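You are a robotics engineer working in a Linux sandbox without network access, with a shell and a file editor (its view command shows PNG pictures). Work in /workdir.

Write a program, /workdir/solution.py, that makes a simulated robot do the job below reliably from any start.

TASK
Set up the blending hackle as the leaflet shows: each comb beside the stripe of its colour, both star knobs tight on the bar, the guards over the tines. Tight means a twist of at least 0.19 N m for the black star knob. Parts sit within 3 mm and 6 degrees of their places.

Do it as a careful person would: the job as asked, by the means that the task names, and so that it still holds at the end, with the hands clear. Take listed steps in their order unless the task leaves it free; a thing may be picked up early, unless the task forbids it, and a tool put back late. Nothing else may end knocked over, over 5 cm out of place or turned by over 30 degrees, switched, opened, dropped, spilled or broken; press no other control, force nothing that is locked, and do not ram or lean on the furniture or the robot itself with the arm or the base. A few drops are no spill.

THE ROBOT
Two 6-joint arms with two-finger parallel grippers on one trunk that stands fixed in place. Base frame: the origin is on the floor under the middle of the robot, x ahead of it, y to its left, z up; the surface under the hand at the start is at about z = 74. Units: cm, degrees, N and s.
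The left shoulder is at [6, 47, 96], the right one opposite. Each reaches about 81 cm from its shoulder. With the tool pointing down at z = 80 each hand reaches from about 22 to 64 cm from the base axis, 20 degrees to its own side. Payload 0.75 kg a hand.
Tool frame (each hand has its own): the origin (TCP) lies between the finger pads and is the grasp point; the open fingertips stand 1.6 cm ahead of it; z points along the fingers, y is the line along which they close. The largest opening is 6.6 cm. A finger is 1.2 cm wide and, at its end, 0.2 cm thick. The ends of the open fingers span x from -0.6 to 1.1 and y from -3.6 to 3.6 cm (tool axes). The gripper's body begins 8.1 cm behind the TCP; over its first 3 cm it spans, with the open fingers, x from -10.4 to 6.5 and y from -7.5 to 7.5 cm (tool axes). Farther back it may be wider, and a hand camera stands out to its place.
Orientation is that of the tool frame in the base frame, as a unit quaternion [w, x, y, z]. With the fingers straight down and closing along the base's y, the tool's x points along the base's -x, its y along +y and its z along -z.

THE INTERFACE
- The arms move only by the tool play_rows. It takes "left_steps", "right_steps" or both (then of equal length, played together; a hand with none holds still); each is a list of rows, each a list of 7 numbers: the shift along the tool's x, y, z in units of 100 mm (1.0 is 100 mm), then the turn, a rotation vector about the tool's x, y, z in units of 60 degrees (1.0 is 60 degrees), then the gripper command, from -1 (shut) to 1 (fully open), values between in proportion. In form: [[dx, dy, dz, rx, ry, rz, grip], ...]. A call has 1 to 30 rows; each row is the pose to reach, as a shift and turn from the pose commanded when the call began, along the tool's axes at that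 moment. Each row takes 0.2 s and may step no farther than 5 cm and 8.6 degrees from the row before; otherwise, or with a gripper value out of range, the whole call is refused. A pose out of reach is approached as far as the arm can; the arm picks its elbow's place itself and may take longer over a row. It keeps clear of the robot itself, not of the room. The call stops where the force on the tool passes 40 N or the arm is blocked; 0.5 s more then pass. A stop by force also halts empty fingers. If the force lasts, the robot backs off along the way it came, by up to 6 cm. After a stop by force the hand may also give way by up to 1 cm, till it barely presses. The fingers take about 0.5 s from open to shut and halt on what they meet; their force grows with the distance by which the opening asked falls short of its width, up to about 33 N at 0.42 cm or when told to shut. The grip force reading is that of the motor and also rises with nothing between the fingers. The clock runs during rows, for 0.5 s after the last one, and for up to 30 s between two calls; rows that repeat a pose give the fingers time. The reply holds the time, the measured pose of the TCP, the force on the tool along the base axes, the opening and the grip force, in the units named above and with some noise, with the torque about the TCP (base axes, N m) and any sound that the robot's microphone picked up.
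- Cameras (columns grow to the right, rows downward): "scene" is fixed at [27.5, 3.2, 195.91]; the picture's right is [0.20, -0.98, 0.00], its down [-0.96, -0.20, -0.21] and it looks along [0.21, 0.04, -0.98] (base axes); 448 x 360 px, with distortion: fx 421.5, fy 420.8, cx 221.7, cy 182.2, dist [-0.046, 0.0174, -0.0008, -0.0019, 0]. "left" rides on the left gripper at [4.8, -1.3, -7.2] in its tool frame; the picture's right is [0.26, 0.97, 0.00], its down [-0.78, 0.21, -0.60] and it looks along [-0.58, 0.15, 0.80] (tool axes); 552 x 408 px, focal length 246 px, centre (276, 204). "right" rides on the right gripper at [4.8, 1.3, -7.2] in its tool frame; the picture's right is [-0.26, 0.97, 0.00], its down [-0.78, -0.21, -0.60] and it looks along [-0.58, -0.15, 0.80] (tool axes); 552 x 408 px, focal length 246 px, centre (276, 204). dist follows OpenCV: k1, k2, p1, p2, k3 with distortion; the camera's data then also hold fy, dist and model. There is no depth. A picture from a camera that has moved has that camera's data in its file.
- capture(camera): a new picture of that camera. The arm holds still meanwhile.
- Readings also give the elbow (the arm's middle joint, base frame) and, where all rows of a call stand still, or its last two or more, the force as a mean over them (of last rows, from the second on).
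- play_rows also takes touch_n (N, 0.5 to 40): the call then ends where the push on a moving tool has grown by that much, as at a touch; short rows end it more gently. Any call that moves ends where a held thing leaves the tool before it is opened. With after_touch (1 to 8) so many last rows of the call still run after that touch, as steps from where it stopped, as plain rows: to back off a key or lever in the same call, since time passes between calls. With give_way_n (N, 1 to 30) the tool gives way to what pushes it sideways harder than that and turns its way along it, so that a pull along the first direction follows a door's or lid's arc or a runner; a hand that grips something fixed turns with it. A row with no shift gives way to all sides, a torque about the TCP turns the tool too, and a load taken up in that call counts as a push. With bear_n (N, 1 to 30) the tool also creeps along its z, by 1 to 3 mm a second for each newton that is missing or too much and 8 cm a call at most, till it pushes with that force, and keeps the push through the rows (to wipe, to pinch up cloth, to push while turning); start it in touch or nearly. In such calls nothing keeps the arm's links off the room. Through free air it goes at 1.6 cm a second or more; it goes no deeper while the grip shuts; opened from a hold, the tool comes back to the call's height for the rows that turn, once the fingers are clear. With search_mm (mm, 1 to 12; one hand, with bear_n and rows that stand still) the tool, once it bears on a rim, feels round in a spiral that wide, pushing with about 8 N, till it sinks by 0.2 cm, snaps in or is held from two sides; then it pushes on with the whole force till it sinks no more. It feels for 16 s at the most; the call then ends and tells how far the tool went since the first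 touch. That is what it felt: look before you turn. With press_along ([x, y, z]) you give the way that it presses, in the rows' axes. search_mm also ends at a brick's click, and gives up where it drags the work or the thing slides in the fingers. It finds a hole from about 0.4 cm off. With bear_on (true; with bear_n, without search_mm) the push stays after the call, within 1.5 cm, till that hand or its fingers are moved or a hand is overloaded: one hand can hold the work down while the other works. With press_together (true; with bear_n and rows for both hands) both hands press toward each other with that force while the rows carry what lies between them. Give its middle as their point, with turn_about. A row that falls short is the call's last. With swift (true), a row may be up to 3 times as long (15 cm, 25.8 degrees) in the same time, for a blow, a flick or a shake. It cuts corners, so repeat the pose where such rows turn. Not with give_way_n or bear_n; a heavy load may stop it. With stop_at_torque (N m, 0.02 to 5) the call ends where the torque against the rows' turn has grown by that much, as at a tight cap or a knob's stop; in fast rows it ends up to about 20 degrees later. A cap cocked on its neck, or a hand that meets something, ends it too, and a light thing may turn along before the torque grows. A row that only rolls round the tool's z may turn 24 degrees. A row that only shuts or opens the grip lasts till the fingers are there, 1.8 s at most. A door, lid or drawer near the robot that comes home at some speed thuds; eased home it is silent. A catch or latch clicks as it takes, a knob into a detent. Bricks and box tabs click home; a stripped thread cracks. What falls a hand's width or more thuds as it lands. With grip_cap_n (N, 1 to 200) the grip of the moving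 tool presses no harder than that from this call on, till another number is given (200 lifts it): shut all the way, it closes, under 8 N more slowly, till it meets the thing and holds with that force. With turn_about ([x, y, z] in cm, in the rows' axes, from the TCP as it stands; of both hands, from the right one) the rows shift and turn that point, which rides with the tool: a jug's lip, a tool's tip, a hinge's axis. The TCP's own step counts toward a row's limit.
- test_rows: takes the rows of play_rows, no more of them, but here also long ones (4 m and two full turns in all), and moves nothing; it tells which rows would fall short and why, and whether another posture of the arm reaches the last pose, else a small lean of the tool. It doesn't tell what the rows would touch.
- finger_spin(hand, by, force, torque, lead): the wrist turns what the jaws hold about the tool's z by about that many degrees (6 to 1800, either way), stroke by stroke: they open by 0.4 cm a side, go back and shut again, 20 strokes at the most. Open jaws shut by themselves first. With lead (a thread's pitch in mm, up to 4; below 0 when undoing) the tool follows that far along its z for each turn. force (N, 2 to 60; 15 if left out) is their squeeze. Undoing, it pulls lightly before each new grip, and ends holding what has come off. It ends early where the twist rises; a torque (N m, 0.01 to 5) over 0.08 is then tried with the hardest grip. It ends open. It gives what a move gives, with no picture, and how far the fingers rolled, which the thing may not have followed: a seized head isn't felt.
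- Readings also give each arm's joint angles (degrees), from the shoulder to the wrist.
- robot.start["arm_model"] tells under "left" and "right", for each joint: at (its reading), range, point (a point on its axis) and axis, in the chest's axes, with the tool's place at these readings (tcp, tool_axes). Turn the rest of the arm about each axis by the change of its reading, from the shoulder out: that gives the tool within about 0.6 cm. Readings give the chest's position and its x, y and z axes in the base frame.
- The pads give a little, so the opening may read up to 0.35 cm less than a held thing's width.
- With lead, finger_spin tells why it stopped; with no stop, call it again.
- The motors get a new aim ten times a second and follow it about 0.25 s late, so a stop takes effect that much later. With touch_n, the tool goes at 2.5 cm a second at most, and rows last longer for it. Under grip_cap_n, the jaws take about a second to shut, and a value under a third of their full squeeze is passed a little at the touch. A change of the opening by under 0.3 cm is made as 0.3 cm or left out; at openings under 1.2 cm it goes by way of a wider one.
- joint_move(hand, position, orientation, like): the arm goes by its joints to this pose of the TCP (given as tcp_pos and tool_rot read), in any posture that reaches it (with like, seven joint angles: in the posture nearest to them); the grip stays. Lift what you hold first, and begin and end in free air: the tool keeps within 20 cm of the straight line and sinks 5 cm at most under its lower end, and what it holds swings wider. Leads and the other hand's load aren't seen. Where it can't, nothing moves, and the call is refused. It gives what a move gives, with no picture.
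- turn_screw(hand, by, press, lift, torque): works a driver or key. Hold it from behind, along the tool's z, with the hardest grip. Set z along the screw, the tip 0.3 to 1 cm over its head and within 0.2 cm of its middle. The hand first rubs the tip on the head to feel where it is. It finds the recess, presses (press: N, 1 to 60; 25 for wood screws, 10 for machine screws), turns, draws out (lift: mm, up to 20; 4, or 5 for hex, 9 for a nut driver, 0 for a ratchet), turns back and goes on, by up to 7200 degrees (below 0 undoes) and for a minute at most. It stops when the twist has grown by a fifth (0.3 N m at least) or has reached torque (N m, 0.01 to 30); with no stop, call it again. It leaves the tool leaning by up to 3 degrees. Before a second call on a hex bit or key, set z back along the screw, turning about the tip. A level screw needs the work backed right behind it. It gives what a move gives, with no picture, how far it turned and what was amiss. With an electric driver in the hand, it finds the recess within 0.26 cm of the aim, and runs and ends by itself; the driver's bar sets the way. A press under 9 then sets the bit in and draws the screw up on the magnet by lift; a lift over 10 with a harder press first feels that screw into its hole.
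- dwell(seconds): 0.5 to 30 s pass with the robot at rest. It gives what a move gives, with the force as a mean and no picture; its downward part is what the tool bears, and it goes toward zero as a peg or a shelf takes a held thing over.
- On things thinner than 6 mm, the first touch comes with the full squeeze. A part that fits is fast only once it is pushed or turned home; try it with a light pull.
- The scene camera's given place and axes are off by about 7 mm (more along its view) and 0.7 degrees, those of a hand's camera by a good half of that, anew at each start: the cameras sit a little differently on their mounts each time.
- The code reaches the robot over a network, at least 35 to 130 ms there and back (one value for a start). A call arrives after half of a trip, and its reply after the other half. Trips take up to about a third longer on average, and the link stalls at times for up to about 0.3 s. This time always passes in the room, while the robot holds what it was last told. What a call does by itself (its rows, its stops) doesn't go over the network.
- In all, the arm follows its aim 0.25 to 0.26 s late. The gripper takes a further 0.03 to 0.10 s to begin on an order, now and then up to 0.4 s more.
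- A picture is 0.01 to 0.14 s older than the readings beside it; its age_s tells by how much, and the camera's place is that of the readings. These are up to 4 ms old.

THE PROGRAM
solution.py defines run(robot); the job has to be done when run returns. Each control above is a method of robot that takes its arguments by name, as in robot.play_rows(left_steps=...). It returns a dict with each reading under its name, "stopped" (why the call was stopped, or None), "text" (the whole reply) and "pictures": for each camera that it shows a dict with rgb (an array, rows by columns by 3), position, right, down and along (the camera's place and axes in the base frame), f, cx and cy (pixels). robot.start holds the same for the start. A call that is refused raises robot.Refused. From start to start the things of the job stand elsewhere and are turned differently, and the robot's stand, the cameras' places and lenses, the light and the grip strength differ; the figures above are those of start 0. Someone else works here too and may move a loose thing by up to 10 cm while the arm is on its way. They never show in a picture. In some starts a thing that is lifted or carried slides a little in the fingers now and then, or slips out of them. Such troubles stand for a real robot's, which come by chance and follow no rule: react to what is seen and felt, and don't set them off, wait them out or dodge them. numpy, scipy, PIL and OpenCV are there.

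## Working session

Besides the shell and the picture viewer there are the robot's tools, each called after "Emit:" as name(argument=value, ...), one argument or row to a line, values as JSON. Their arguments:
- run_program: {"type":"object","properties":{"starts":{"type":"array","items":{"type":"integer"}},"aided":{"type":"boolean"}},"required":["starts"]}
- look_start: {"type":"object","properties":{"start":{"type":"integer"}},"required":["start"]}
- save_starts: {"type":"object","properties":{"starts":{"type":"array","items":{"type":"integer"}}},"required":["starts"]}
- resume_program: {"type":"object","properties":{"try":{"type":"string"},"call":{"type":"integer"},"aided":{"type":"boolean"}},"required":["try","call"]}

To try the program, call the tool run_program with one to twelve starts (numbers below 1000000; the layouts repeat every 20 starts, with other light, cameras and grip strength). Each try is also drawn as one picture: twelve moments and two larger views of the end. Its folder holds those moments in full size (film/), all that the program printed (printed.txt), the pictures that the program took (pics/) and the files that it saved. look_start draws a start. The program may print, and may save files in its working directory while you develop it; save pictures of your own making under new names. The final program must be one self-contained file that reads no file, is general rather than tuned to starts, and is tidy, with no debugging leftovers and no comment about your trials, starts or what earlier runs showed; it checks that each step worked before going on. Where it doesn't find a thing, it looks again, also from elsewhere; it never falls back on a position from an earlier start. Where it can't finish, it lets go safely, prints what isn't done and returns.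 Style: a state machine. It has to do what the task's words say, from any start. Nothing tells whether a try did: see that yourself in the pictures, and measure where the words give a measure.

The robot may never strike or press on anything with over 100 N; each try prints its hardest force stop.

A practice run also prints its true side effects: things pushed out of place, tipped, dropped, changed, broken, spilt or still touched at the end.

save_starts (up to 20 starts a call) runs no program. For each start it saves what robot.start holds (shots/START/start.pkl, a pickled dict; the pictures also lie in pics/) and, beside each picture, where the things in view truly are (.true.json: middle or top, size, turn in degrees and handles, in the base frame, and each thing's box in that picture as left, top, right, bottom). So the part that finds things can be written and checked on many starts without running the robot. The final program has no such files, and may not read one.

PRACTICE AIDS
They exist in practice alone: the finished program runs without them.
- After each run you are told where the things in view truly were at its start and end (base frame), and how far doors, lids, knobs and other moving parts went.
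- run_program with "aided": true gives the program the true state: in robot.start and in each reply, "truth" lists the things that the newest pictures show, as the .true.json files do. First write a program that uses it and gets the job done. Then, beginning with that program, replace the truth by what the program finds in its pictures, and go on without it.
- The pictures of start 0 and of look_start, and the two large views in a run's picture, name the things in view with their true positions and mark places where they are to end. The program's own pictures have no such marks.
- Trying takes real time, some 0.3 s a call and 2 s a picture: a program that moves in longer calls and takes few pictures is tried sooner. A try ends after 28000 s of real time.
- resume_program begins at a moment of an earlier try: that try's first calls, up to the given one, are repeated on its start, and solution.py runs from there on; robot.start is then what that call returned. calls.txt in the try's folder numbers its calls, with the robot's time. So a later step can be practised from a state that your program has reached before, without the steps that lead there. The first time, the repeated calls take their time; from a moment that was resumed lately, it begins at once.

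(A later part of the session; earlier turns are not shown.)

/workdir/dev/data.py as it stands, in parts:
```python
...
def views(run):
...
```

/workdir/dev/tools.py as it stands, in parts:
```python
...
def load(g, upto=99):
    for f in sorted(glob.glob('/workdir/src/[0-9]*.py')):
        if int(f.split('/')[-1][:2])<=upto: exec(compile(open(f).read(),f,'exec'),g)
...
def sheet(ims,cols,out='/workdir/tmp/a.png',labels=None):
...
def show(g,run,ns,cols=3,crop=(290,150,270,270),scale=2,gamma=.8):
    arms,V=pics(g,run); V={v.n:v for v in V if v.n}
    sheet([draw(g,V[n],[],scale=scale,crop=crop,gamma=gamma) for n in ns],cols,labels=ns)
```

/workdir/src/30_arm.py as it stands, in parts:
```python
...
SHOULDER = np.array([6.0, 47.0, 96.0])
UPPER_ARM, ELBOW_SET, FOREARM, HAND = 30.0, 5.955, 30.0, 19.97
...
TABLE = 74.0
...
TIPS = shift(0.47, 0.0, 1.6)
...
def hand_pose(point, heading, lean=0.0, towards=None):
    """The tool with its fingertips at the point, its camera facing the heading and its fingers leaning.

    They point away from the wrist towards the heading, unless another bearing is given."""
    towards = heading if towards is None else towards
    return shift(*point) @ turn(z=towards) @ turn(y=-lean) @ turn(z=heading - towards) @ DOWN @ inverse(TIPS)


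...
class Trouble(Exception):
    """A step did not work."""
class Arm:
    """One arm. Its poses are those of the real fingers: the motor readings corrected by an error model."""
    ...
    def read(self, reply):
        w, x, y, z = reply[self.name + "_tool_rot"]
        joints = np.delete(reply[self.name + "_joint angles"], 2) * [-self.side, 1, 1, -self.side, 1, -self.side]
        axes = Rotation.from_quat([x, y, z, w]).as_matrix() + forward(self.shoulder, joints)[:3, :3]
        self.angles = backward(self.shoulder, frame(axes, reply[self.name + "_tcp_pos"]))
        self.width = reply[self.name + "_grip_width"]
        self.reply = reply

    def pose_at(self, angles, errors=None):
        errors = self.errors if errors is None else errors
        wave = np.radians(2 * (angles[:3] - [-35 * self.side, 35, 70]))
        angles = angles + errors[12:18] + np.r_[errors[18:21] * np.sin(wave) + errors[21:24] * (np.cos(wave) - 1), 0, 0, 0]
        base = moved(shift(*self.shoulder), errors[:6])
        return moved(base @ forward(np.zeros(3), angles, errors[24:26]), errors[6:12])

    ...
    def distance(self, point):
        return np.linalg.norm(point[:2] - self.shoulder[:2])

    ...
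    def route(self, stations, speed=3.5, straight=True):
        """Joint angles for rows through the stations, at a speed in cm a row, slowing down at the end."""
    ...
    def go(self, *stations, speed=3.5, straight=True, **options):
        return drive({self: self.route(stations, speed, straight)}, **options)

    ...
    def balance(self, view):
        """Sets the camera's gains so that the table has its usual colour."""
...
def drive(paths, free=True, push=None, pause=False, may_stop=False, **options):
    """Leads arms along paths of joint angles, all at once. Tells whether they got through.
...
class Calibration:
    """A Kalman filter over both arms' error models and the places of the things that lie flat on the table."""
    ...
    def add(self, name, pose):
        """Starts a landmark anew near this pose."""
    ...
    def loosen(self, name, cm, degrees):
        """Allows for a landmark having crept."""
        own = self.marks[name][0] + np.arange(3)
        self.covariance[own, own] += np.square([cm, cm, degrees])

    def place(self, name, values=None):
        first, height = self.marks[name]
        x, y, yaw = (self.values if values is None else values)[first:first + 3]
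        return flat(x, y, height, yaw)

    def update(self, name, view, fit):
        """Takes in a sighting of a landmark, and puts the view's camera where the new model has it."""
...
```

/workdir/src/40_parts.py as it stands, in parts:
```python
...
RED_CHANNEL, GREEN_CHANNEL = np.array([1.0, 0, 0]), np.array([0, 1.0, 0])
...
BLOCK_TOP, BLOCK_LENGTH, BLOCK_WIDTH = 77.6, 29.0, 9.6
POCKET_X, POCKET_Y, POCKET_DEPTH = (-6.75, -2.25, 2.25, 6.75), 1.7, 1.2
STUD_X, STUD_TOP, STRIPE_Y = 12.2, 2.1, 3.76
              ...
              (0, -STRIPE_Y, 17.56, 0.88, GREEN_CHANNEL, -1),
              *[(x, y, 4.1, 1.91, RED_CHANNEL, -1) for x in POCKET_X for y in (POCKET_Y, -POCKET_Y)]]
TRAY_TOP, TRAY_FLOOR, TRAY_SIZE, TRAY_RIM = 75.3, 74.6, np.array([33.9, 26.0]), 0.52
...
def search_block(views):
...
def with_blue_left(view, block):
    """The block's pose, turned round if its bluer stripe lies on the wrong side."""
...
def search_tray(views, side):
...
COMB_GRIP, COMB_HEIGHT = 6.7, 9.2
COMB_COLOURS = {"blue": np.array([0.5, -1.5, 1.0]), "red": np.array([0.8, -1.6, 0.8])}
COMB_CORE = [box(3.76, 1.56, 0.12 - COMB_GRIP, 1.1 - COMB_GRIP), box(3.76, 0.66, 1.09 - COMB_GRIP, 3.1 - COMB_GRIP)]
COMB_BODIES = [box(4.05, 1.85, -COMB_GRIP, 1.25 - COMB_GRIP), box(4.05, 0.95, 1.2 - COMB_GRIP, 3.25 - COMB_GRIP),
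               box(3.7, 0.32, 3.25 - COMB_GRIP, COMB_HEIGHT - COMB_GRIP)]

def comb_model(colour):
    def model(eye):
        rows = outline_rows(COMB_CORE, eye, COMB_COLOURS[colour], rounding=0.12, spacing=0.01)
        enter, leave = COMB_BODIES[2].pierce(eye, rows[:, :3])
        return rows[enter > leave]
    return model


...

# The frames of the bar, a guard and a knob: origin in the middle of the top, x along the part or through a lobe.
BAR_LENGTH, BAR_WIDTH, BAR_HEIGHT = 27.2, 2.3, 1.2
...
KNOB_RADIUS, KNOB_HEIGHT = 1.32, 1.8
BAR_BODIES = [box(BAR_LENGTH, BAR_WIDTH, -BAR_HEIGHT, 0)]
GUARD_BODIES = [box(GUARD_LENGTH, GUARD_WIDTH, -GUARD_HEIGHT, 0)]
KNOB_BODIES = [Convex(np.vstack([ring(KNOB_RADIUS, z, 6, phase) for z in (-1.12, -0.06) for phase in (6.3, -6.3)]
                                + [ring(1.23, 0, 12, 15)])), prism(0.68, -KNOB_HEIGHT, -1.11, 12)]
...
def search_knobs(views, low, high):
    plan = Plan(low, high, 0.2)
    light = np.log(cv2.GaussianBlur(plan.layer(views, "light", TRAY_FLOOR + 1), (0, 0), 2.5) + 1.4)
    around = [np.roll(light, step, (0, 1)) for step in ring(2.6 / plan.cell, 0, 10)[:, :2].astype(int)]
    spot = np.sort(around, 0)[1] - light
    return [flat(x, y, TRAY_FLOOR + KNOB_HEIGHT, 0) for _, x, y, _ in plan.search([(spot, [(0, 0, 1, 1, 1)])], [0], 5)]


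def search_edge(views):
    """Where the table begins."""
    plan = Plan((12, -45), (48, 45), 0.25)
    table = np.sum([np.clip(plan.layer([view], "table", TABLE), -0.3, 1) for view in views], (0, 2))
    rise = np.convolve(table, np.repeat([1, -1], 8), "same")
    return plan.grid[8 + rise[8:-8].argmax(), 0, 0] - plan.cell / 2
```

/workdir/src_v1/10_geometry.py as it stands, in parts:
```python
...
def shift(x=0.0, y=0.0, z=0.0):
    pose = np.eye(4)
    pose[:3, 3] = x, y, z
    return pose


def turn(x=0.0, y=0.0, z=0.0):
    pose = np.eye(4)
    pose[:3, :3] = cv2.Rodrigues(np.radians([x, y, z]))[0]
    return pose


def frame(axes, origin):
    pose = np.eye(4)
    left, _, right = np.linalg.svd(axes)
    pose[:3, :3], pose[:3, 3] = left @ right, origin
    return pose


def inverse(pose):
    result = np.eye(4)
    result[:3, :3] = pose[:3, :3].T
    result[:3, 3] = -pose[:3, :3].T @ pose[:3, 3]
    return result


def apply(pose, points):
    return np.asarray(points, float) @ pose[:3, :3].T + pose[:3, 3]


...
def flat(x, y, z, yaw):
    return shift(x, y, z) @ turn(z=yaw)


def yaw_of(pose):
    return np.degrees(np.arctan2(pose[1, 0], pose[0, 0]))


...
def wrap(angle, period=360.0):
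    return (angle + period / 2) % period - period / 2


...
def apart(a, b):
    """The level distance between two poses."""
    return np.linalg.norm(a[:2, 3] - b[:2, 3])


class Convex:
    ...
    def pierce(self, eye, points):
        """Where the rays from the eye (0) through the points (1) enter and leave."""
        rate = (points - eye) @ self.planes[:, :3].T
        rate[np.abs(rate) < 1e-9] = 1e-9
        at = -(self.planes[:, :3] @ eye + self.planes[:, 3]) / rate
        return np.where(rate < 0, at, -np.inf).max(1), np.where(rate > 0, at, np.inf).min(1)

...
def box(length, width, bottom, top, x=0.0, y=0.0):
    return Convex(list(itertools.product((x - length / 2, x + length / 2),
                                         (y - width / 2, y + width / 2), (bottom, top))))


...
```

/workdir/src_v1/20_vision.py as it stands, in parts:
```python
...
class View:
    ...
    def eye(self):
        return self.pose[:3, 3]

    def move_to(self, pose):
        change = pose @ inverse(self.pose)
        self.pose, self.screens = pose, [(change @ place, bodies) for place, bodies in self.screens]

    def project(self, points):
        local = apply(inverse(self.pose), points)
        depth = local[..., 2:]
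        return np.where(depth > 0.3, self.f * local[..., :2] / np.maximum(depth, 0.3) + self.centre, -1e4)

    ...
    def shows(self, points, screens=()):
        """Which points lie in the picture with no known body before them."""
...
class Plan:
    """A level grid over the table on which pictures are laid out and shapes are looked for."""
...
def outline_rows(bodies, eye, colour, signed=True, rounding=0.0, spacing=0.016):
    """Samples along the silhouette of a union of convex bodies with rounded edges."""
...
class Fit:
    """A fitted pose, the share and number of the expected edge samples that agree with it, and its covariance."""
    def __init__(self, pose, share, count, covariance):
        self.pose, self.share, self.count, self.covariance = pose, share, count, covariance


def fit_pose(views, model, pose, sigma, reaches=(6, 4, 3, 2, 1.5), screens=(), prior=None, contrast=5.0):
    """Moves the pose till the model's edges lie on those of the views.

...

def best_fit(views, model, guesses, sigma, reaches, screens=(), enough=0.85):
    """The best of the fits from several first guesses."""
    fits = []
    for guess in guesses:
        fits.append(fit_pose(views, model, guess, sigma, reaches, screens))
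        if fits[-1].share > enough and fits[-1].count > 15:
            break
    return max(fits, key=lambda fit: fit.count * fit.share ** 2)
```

```bash
cd /workdir && python - <<'E'
s=open('src/40_parts.py').read()
s=s.replace('''*[(x, y, 4.1, 1.91, RED_CHANNEL, -1) for x in POCKET_X for y in (POCKET_Y, -POCKET_Y)]]''','''*[(x, POCKET_Y, 4.1, 1.91, RED_CHANNEL, -1) for x in POCKET_X],
              *[(x, -POCKET_Y, 4.1, 1.91, GREEN_CHANNEL, -1) for x in POCKET_X]]''')
i=s.index("def comb_model("); j=s.index("# The frames of the bar")
s=s[:i]+'''def comb_model(colour, core=COMB_CORE):
    def model(eye):
        rows = outline_rows(core, eye, COMB_COLOURS[colour], rounding=0.12, spacing=0.01)
        enter, leave = COMB_BODIES[2].pierce(eye, rows[:, :3])
        return rows[enter > leave]
    return model


def comb_search(colour):
    def search(views, low, high):
        plan = Plan(low, high, 0.2)
        layer = plan.layer(views, colour, TRAY_FLOOR + 0.3, TRAY_FLOOR + 1.4, TRAY_FLOOR + 2.5)
        shape = [(0, 0, 4, 0.9, 1.0), (0, 0, 4.8, 2.2, -0.15)]
        return [flat(x, y, TRAY_FLOOR + COMB_GRIP, yaw)
                for score, x, y, yaw in plan.search([(layer, shape)], np.arange(0, 180, 10), 6, 3.0) if score > -0.1]
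    return search


'''+s[j:]
s=s.replace('''COMB_BODIES = [box(4.05''','''COMB_SUNK = [box(3.76, 1.56, 1.05 - COMB_GRIP, 1.1 - COMB_GRIP), COMB_CORE[1]]
COMB_BODIES = [box(4.05''')
s=s.replace('''    spot = np.sort(around, 0)[1] - light
    return [flat(x, y, TRAY_FLOOR + KNOB_HEIGHT, 0) for _, x, y, _ in plan.search([(spot, [(0, 0, 1, 1, 1)])], [0], 5)]''','''    ground = sum(plan.layer(views, shade, TRAY_FLOOR) for shade in ("table", "grey"))
    layers = [(np.sort(around, 0)[1] - light, [(0, 0, 1, 1, 1)]), (np.minimum(ground, -0.7), [(0, 0, 9, 9, 0.005)])]
    return [flat(x, y, TRAY_FLOOR + KNOB_HEIGHT, 0) for _, x, y, _ in plan.search(layers, [0], 6)]''')
s+='''

class Kind:
    """A sort of thing: its shape, how it is found and fitted in pictures, and how the fingers take it.

    variants are other first guesses for a fit; width is what the shut fingers read on it, depth how far
    under its origin their tips go, and turns are the turns about its upright that leave it the same."""

    def __init__(self, name, bodies, model=None, search=None, variants=(), width=0.0, depth=0.0, turns=(0, 180)):
        self.name, self.bodies, self.model, self.search = name, bodies, model, search
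        self.variants, self.width, self.depth, self.turns = [np.eye(4), *variants], width, depth, turns
        self.seated_model = model
        self.skin = np.vstack([np.linspace(a, b, int(np.linalg.norm(b - a) / 0.7) + 2)
                               for body in bodies for a, b, _, _ in body.edges])
        self.height = -self.skin[:, 2].min()

    def grasps(self, lean, x=0.0):
        """Tool poses in the thing's frame."""
        return [turn(z=angle) @ hand_pose((x, 0, -self.depth), 0, lean) for angle in self.turns]


def comb_kind(colour):
    kind = Kind(colour + " comb", COMB_BODIES, comb_model(colour), comb_search(colour), (turn(z=25), turn(z=-25)), 0.17)
    kind.seated_model = comb_model(colour, COMB_SUNK)
    return kind


BLOCK = Kind("block", [box(BLOCK_LENGTH, BLOCK_WIDTH, TABLE - BLOCK_TOP, -0.02)], block_model)
TRAY = Kind("tray", [box(*TRAY_SIZE, TABLE - TRAY_TOP, 0)], tray_model)
BLUE_COMB, RED_COMB = comb_kind("blue"), comb_kind("red")
BAR = Kind("bar", BAR_BODIES, bar_model, search_bar, (shift(x=2.5), shift(x=-2.5)), 2.26, 0.75)
GUARD = Kind("guard", GUARD_BODIES, guard_model, search_guards, (shift(x=2), shift(x=-2)), 1.5, 1.1)
KNOB = Kind("knob", KNOB_BODIES, knob_model, search_knobs, (turn(z=20), turn(z=40)), 2.5, 0.75, range(0, 360, 20))

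# Where the parts belong, in the block's frame and in the leaflet's order.
TINE_TOP, GUARD_ROOF = COMB_HEIGHT - POCKET_DEPTH, 0.6
SEATS = {BLUE_COMB: [shift(x, POCKET_Y, COMB_GRIP - POCKET_DEPTH) for x in POCKET_X],
         RED_COMB: [shift(x, -POCKET_Y, COMB_GRIP - POCKET_DEPTH) for x in POCKET_X],
         BAR: [shift(z=BAR_HEIGHT)],
         KNOB: [shift(x, 0, BAR_HEIGHT + KNOB_HEIGHT) for x in (STUD_X, -STUD_X)],
         GUARD: [shift(0, y, TINE_TOP + GUARD_ROOF) for y in (POCKET_Y, -POCKET_Y)]}


class Part:
    """A part with its pose: in the base frame while it is loose, in the block's frame once it is fitted."""

    def __init__(self, kind, pose):
        self.kind, self.pose = kind, pose
'''
open('src/40_parts.py','w').write(s)
E
cat > src/50_room.py <<'E'


# ------------------------------------------------------------------ what is where

WIDE, NEAR = (12, 9, 6, 4, 3, 2, 1.5), (6, 4, 3, 2, 1.5)  # how far, in pixels, the rounds of a fit look for edges
WORK_DEPTH = 35.0  # things are put no farther than this behind the table's edge
LOOKOUTS = [((29, 35, 106), 0, 10), ((42, 52, 104), -90, 0), ((42, 35, 104), -90, 0), ((38, 17, 104), -90, 5)]


def level(pose):
    return flat(*pose[:3, 3], yaw_of(pose))


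def lookout(arm, number):
    point, heading, lean = LOOKOUTS[number]
    return hand_pose(np.multiply(point, [1, arm.side, 1]), heading * arm.side, lean)


class Room:
    """The table and the things on it, as the hand cameras have shown them."""

    def __init__(self, robot):
        self.arms = self.left, self.right = Arm(robot, "left"), Arm(robot, "right")
        self.calibration = Calibration(self.arms)
        self.edge = self.block = None
        self.trays, self.loose, self.fitted = {}, [], []

    def things(self, but=()):
        """Pose and kind of all that rests on the table, leaving out the given parts and kinds."""
        found = [(pose, TRAY, None) for pose in self.trays.values()] + [(p.pose, p.kind, p) for p in self.loose]
        if self.block is not None:
            found += [(self.block, BLOCK, None)] + [(self.block @ p.pose, p.kind, p) for p in self.fitted]
        return [(pose, kind) for pose, kind, part in found if kind not in but and (part is None or part not in but)]

    def screens(self, but=()):
        held = [(arm.pose @ arm.hold, arm.part.kind) for arm in self.arms if arm.part and arm.part not in but]
        return [(pose, kind.bodies) for pose, kind in self.things([TRAY, *but]) + held]

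    def obstacles(self, but=()):
        return np.vstack([apply(pose, kind.skin) for pose, kind in self.things(but)])

    def open_ground(self, but=()):
        """A function that tells how far level points, given as complex numbers, lie from the things."""
        cell, low = 0.2, np.array([0.0, -80.0])
        free = np.ones((500, 800), np.uint8)
        for pose, kind in self.things(but):
            outline = ((apply(pose, kind.skin)[:, :2] - low) / cell)[:, ::-1].round().astype(np.int32)
            cv2.fillConvexPoly(free, cv2.convexHull(outline), 0)
        gaps = cv2.distanceTransform(free, cv2.DIST_L2, 5) * cell
        return lambda points: gaps[np.clip((points.real - low[0]) / cell + 0.5, 0, 499).astype(int),
                                   np.clip((points.imag - low[1]) / cell + 0.5, 0, 799).astype(int)]

    def see_block(self, view):
        """Finds the block in the view. Gives its pose as this view has it, or None."""
        screens, fit = self.screens([BLOCK]), None
        if self.block is not None:
            fit = fit_pose([view], block_model, self.block, [1, 1, 0.5, 2, 2, 3], NEAR, screens)
            if fit.share < 0.75:
                fit = fit_pose([view], block_model, self.block, [2, 2, 1, 3, 3, 5], (16, *WIDE), screens)
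        if fit is None or fit.share < 0.7:
            fit = best_fit([view], block_model, search_block([view]), [3, 3, 1.5, 4, 4, 8], WIDE)
            fit = fit_pose([view], block_model, with_blue_left(view, fit.pose), [1, 1, 1, 3, 3, 3], NEAR, screens)
        if fit.share < 0.7 or fit.count < 40:
            return None
        if "block" not in self.calibration.marks:
            self.calibration.add("block", flat(*fit.pose[:2, 3], BLOCK_TOP, yaw_of(fit.pose)))
        self.calibration.loosen("block", 0.03, 0.07)
        seen = self.calibration.update("block", view, fit)
        self.block = self.calibration.place("block")
        return fit_pose([view], block_model, seen, [0.5, 0.5, 0.2, 0.2, 0.2, 1], (2, 1.5),
                        self.screens([BLOCK]), self.block).pose

    def see_tray(self, view, side):
        name, sigma, fit = f"tray {side}", [3, 3, 1.5, 3, 3, 5], None
        if side in self.trays:
            fit = fit_pose([view], tray_model, self.trays[side], sigma, WIDE)
        if fit is None or fit.share < 0.6:
            fit = fit_pose([view], tray_model, search_tray([view], side)[1], sigma, WIDE)
        if fit.share > 0.6 and fit.count > 40:
            if side not in self.trays:
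                self.calibration.add(name, flat(*fit.pose[:2, 3], TRAY_TOP, yaw_of(fit.pose)))
            self.calibration.update(name, view, fit)
            self.trays[side] = self.calibration.place(name)

    def survey(self):
        """Looks over the whole table from both sides and finds everything anew."""
        self.loose, views = [], []
        for number in range(len(LOOKOUTS)):
            last = number == len(LOOKOUTS) - 1
            for arms in ([[arm] for arm in self.arms] if last else [self.arms]):
                drive({arm: arm.route([lookout(arm, number)], straight=False) for arm in arms})
                for arm in arms:
                    views.append(arm.view())
                    if number == 0 and self.edge is None:
                        arm.balance(views[-1])
                    if not last:
                        self.see_tray(views[-1], arm.side)
                    if number > 0:
                        self.see_block(views[-1])
                    if last:
                        arm.go(lookout(arm, number - 1), straight=False)
        if self.block is None:
            raise Trouble("the block is not to be seen")
        self.trays = {side: self.calibration.place(f"tray {side}") for side in self.trays}
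        for view in views:
            view.move_to(view.arm.pose_at(view.angles) @ view.arm.mount)
        self.edge = self.edge or search_edge(views)
        for view in views:
            view.hide(self.screens())
        for kind in SEATS:
            self.loose += self.spot(kind, views)

    def spot(self, kind, views):
        """The loose parts of a kind that these views show."""
        fits = []
        for guess in kind.search(views, (self.edge - 1, -62), (self.edge + 48, 62)):
            points = apply(guess, kind.model(np.array([0.0, 10.0, 30.0]))[:, :3])
            ranked = sorted(views, key=lambda v: -v.shows(points).mean() / np.linalg.norm(v.eye - guess[:3, 3]))
            fits.append(max((self.fit_loose(view, kind, guess, NEAR) for view in ranked[:3]), key=Fit.worth))
        parts = []
        for fit in sorted(fits, key=Fit.worth, reverse=True):
            points = apply(fit.pose, kind.skin.mean(0))
            if fit.share > 0.55 and fit.count > 12 and not any(
                    body.distance(apply(inverse(part.pose), [points]))[0] < 0.8 for part in parts for body in kind.bodies):
                parts.append(Part(kind, level(fit.pose)))
        return parts[:len(self.empty_seats(kind))]

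    @staticmethod
    def fit_loose(view, kind, guess, reaches, screens=()):
        sigma = [1.5, 1.5, 0.7, 3, 3, 20] if len(kind.skin) and np.ptp(kind.skin[:, 0]) < 10 else [2, 2, 1, 3, 3, 5]
        return best_fit([view], kind.model, [guess @ variant for variant in kind.variants], sigma, reaches, screens, 0.9)

    def empty_seats(self, kind):
        return [seat for seat in SEATS[kind] if not any(apart(seat, part.pose) < 1 and part.kind is kind
                                                        for part in self.fitted)]
E
cat > src/60_tow.py <<'E'


# ------------------------------------------------------------------ planning the block's way

LEAN = 22.0  # of the fingers at the bar, the knobs and the guards; it keeps them off the tines
STROKE = 48.0  # a knob is turned from this far before the block's axis to this far past it
BAR_GRIP, GUARD_GRIP = 10.6, 2.0  # how far from their middles these are held


class Tow:
    """Plans the pulls on the block's studs that bring it to where both arms can work on it.

    Level points and directions are complex numbers here."""

    STEP, SWING = 2.0, 29.0  # cm of a step; how far from the pulled stud the block pivots
    OUTLINE = np.r_[np.add.outer(np.linspace(-14.7, 14.7, 25), [5j, -5j]).ravel(),
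                    np.add.outer(np.linspace(-5j, 5j, 9), [14.7, -14.7]).ravel()]

    def __init__(self, room, but=()):
        self.room, self.gap = room, room.open_ground([BLOCK, *but])

    @staticmethod
    def overreach(arm, tips, z, heading, lean=LEAN):
        back, up = (HAND + TIPS[2, 3]) * np.array([np.sin(np.radians(lean)), np.cos(np.radians(lean))])
        return np.hypot(np.abs(tips - back * heading - complex(*arm.shoulder[:2])), z + up - arm.shoulder[2]) - 58.5

    def fault(self, centre, axis):
        """By how many cm the block misses a good place for the work."""
        left, right = self.room.arms
        axis = np.where(axis.imag < 0, -axis, axis)
        outline, relay = centre[:, None] + axis[:, None] * self.OUTLINE, centre - 10.8j * axis
        faults = [self.room.edge + 1.2 - outline.real.min(1), 1.2 - self.gap(outline).min(1),
                  self.overreach(right, relay, TABLE, axis, LEAN + 6),
                  self.overreach(left, relay + BAR_GRIP * axis, BLOCK_TOP + 10, -axis)]
        for side in (1, -1):
            row, stroke = centre + side * 1j * POCKET_Y * axis, np.exp(side * 1j * np.radians(STROKE))
            faults += [self.overreach(left, row + POCKET_X[0] * axis, BLOCK_TOP + 7, -axis, 30),
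                       self.overreach(right, row - GUARD_GRIP * axis, BLOCK_TOP + 12, axis),
                       self.overreach(left, centre + STUD_X * axis, BLOCK_TOP + 4, -axis * stroke),
                       self.overreach(right, centre - STUD_X * axis, BLOCK_TOP + 4, axis * stroke)]
        return np.linalg.norm(np.maximum(faults, 0), axis=0)

    def plan(self):
        """The fault that the best series of pulls leaves, and its first pull: arm, stud, heading, length."""
        block, edge = self.room.block, self.room.edge
        centre, axis = np.array([complex(*block[:2, 3])]), np.array([complex(*block[:2, 0])])
        outline = centre + axis * self.OUTLINE
        least_gap, rear = min(self.gap(outline).min() - 0.25, 0.3), max(outline.real.max() + 0.3, edge + WORK_DEPTH)
        pulls = np.array(list(itertools.product((1, -1), (1, -1), range(0, 360, 15))))
        cost, first = np.zeros(1), np.zeros((1, 4))
        best = 3 * self.fault(centre, axis)[0], self.fault(centre, axis)[0], None
        for depth in range(5):
            node, pull = np.divmod(np.arange(len(centre) * len(pulls)), len(pulls))
            state, reached = (centre[node], axis[node], cost[node] + 1, first[node], pulls[pull]), []
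            for length in self.STEP * np.arange(1, 9):
                centre, axis, cost, first, pull = state
                side, end, heading = pull.T
                way, stud = np.exp(1j * np.radians(heading)), centre + end * STUD_X * axis
                radial = stud - (SHOULDER[0] + 1j * side * SHOULDER[1])
                outward = (way * radial.conj()).real / np.abs(radial)
                lean = 2.8 * np.maximum(np.abs(radial) + self.STEP * np.maximum(outward, 0) - 58.5, 0)
                axis = axis * np.exp(1j * end * self.STEP * (way / axis).imag / self.SWING)
                centre = stud + self.STEP * way - end * STUD_X * axis
                outline = centre[:, None] + axis[:, None] * self.OUTLINE
                gap = self.gap(outline).min(1)
                cost = cost + self.STEP * (0.05 + 0.008 * lean * np.abs(outward) + 0.3 * np.maximum(outward, 0)
                                           + 0.15 * np.maximum(1.5 - gap, 0))
                first = first if depth else np.c_[pull, np.full(len(pull), length)]
                fine = ((lean < 32) & (lean * np.abs(outward) < 23) & (outward < 0.7) & (gap > least_gap)
                        & (centre.real > edge + 4.5) & (outline.real.min(1) > max(edge - 7, 19))
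                        & (outline.real.max(1) < rear))
                state = [values[fine] for values in (centre, axis, cost, first, pull)]
                reached.append(state)
            centre, axis, cost, first, _ = (np.concatenate(values) for values in zip(*reached))
            if len(centre) == 0:
                break
            fault = self.fault(centre, axis)
            winner = (cost + 3 * fault).argmin()
            if cost[winner] + 3 * fault[winner] < best[0]:
                best = cost[winner] + 3 * fault[winner], fault[winner], first[winner]
            order = np.argsort(cost + 0.6 * fault)
            cells = np.c_[centre.real / 1.2, centre.imag / 1.2, np.angle(axis ** 2, deg=True) / 9][order].round()
            keep = order[np.sort(np.unique(cells, axis=0, return_index=True)[1])[:500]]
            centre, axis, cost, first = centre[keep], axis[keep], cost[keep], first[keep]
        return best[1:]
E
python - <<'E'
s=open('/workdir/src/20_vision.py').read()
s=s.replace('''    def project(self, points):''','''    def hide(self, screens):
        self.screens, self.shades = self.screens + screens, {}

    def project(self, points):''')
s=s.replace('''self.pose, self.share, self.count, self.covariance = pose, share, count, covariance
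''','''self.pose, self.share, self.count, self.covariance = pose, share, count, covariance

    def worth(self):
        return self.count * self.share ** 2
''')
s=s.replace("return max(fits, key=lambda fit: fit.count * fit.share ** 2)","return max(fits, key=Fit.worth)").replace("\n\n\n\ndef best_fit","\n\n\ndef best_fit")
open('/workdir/src/20_vision.py','w').write(s)
E
cat > tmp/tow.py <<'E'
import sys; sys.path.insert(0,'dev')
from tools import *; load(globals()); import time
L=pickle.load(open('tmp/layouts.pkl','rb')); L[11]['edge']=22.4; L[17]['edge']=32.4
class R: start=pickle.load(open('shots/0/start.pkl','rb'))
ims=[]
for s in range(20):
    l=L[s]; r=Room(R); r.edge=l['edge']; r.block=flat(*l['block'][:2],BLOCK_TOP,l['block'][2])
    r.trays={k:flat(t[0],t[1],TRAY_TOP,t[2]) for k,t in zip((1,-1),l['trays'])}
    b=[t for t in l['things'] if 'clamp' in t['name']][0]; r.loose=[Part(BAR,flat(*b['centre'],b['yaw']))]
    im=np.full((240,280,3),255,'u1'); px=lambda P:np.c_[140-P[:,1]*3.4,290-P[:,0]*3.4].round().astype('i4')
    for p,k in r.things(): cv2.polylines(im,[cv2.convexHull(px(apply(p,k.skin)))],True,(0,0,0))
    cv2.line(im,(0,int(290-r.edge*3.4)),(280,int(290-r.edge*3.4)),(0,150,0))
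    t0=time.time(); out=[]; but=[]
    if Tow(r).plan()[0]>Tow(r,[BAR]).plan()[0]+.5: but=[BAR]; out.append('MOVE BAR')
    for n in range(8):
        fault,p=Tow(r,but).plan()
        if p is None: break
        side,end,h,ln=p; c,u=complex(*r.block[:2,3]),complex(*r.block[:2,0]); w=np.exp(1j*np.radians(h)); st=c+end*12.2*u; rad=st-complex(6,47*side)
        out.append('%s d%.0f o%.1f l%.0f'%('LR'[int(side<0)],abs(rad),(w*rad.conjugate()).real/abs(rad),ln))
        for i in range(int(ln/2)):
            st=c+end*12.2*u; u*=np.exp(1j*end*2*(w/u).imag/29); c=st+2*w-end*12.2*u
        r.block=flat(c.real,c.imag,BLOCK_TOP,np.angle(u,deg=True)); cv2.polylines(im,[cv2.convexHull(px(apply(r.block,BLOCK.skin)))],True,(255,150,0))
    cv2.polylines(im,[cv2.convexHull(px(apply(r.block,BLOCK.skin)))],True,(255,0,0),2); ims.append(im)
    print(s,'fault %.1f'%fault,r.block[:2,3].round(0),'%.0f'%wrap(yaw_of(r.block)-90,180),out,'%.1fs'%(time.time()-t0))
sheet(ims,5,labels=range(20))
E
python tmp/tow.py
```

```text
0 fault 0.0 [39.  1.] 0 ['L d59 o-0.9 l16', 'L d69 o-0.1 l14', 'L d45 o-0.0 l4', 'R d61 o-1.0 l12'] 7.3s
1 fault 0.0 [36.  1.] -21 ['L d61 o-0.9 l14'] 5.6s
2 fault 0.8 [40. -3.] -6 ['R d59 o-1.0 l16', 'R d67 o-0.0 l10', 'R d43 o-0.4 l4', 'L d59 o-1.0 l8', 'R d43 o0.7 l4'] 5.9s
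3 fault 0.0 [42.  1.] -7 ['L d56 o-0.6 l6', 'R d58 o-0.8 l12'] 7.9s
4 fault 0.0 [36.  0.] 11 ['L d51 o-1.0 l4', 'L d69 o-0.1 l14', 'R d61 o-1.0 l14', 'L d44 o0.1 l4'] 8.4s
5 fault 0.0 [37. -3.] -14 ['R d56 o-0.9 l12', 'R d69 o-0.1 l16', 'L d59 o-0.9 l10'] 9.1s
6 fault 0.0 [35.  1.] -23 ['L d67 o-0.9 l12', 'L d56 o-1.0 l8'] 7.7s
7 fault 0.0 [37. -4.] 14 ['MOVE BAR', 'L d50 o-0.9 l4', 'L d69 o-0.1 l16', 'R d60 o-1.0 l14'] 9.0s
8 fault 0.0 [39. -4.] -0 ['MOVE BAR', 'R d54 o-0.9 l10', 'R d68 o-0.2 l16', 'R d43 o0.5 l6', 'L d62 o-0.9 l14'] 6.4s
9 fault 0.0 [36. -5.] 29 ['L d48 o-0.9 l6', 'L d64 o-0.0 l12', 'R d58 o-0.9 l12'] 9.6s
10 fault 0.0 [41.  2.] -10 ['R d55 o-0.9 l10', 'R d68 o-0.1 l14', 'L d59 o-0.9 l6', 'R d48 o-0.2 l8', 'L d56 o-1.0 l6'] 7.0s
11 fault 0.0 [35. -4.] 27 ['L d53 o-0.7 l6', 'R d59 o-1.0 l12'] 7.6s
12 fault 0.0 [34. -2.] -16 ['R d48 o-0.9 l2', 'R d70 o-0.0 l8', 'L d60 o-0.9 l14'] 6.1s
13 fault 0.0 [38. -4.] 15 ['R d44 o-0.2 l12', 'L d59 o-0.8 l14', 'R d57 o-1.0 l12', 'L d49 o-0.1 l8'] 5.8s
14 fault 0.0 [37. -6.] 26 ['R d57 o-0.8 l12'] 4.2s
15 fault 0.0 [36. -7.] 31 ['L d61 o-0.9 l14', 'R d57 o-1.0 l10'] 7.5s
16 fault 0.0 [39.  3.] -18 ['R d56 o-1.0 l12', 'L d62 o-1.0 l16', 'R d48 o-0.1 l8'] 7.0s
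17 fault 0.0 [40. -3.] -0 ['R d48 o-0.8 l4', 'R d69 o-0.1 l14', 'L d59 o-0.9 l10'] 6.9s
18 fault 0.0 [39. -2.] 5 ['L d51 o-0.8 l6', 'L d68 o-0.1 l10', 'R d61 o-0.7 l8', 'L d50 o-0.2 l8', 'R d57 o-0.9 l10'] 6.4s
19 fault 0.0 [38. -0.] -14 ['R d69 o-0.1 l12', 'R d45 o-0.1 l4', 'L d60 o-1.0 l10'] 7.6s
```

```bash
cd /workdir && ls -la src dev && cat build.sh
```

```text
dev:
total 120
drwxr-xr-x  2 agent agent 4096 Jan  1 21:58 .
drwxr-xr-x 11 agent agent 4096 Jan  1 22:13 ..
-rw-r--r--  1 agent agent 2364 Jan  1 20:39 base0.py
-rw-r--r--  1 agent agent 5997 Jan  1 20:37 blockfit.py
-rw-r--r--  1 agent agent 3227 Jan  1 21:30 common.py
-rw-r--r--  1 agent agent  387 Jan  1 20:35 data.py
-rw-r--r--  1 agent agent 3031 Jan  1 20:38 errfit.py
-rw-r--r--  1 agent agent 1428 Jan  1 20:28 ex1.py
-rw-r--r--  1 agent agent 3316 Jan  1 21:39 ex10.py
-rw-r--r--  1 agent agent 4634 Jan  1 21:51 ex11.py
-rw-r--r--  1 agent agent 4222 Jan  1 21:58 ex12.py
-rw-r--r--  1 agent agent 1634 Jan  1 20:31 ex2.py
-rw-r--r--  1 agent agent 1200 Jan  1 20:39 ex3.py
-rw-r--r--  1 agent agent 2388 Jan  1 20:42 ex4.py
-rw-r--r--  1 agent agent  464 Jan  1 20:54 ex5.py
-rw-r--r--  1 agent agent  551 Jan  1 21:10 ex6.py
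-rw-r--r--  1 agent agent 1289 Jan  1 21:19 ex7.py
-rw-r--r--  1 agent agent 1159 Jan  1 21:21 ex8.py
-rw-r--r--  1 agent agent 1368 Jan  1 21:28 ex9.py
-rw-r--r--  1 agent agent 1182 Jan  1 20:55 fingerfit.py
-rw-r--r--  1 agent agent 2399 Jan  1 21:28 hooks.py
-rw-r--r--  1 agent agent 1350 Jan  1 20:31 kin0.py
-rw-r--r--  1 agent agent  720 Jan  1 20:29 mont.py
-rw-r--r--  1 agent agent  508 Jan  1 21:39 rel.py
-rw-r--r--  1 agent agent  212 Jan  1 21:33 show.py
-rw-r--r--  1 agent agent 6802 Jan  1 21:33 tools.py

src:
total 76
drwxr-xr-x  2 agent agent  4096 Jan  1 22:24 .
drwxr-xr-x 11 agent agent  4096 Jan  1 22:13 ..
-rw-r--r--  1 agent agent  3570 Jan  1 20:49 10_geometry.py
-rw-r--r--  1 agent agent 13517 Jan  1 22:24 20_vision.py
-rw-r--r--  1 agent agent 17298 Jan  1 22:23 30_arm.py
-rw-r--r--  1 agent agent 10317 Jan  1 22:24 40_parts.py
-rw-r--r--  1 agent agent  7231 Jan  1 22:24 50_room.py
-rw-r--r--  1 agent agent  5386 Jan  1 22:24 60_tow.py
#!/bin/bash
# build.sh final | dev | <experiment file> [upto]
cd /workdir
case "$1" in
 final) cat src/[0-9]*.py > solution.py;;
 dev) cat src/[0-9]*.py dev/hooks.py > solution.py;;
 *) cat src/[0-8]*.py dev/common.py "$1" dev/hooks.py > solution.py;;
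esac
python -m py_compile solution.py
```

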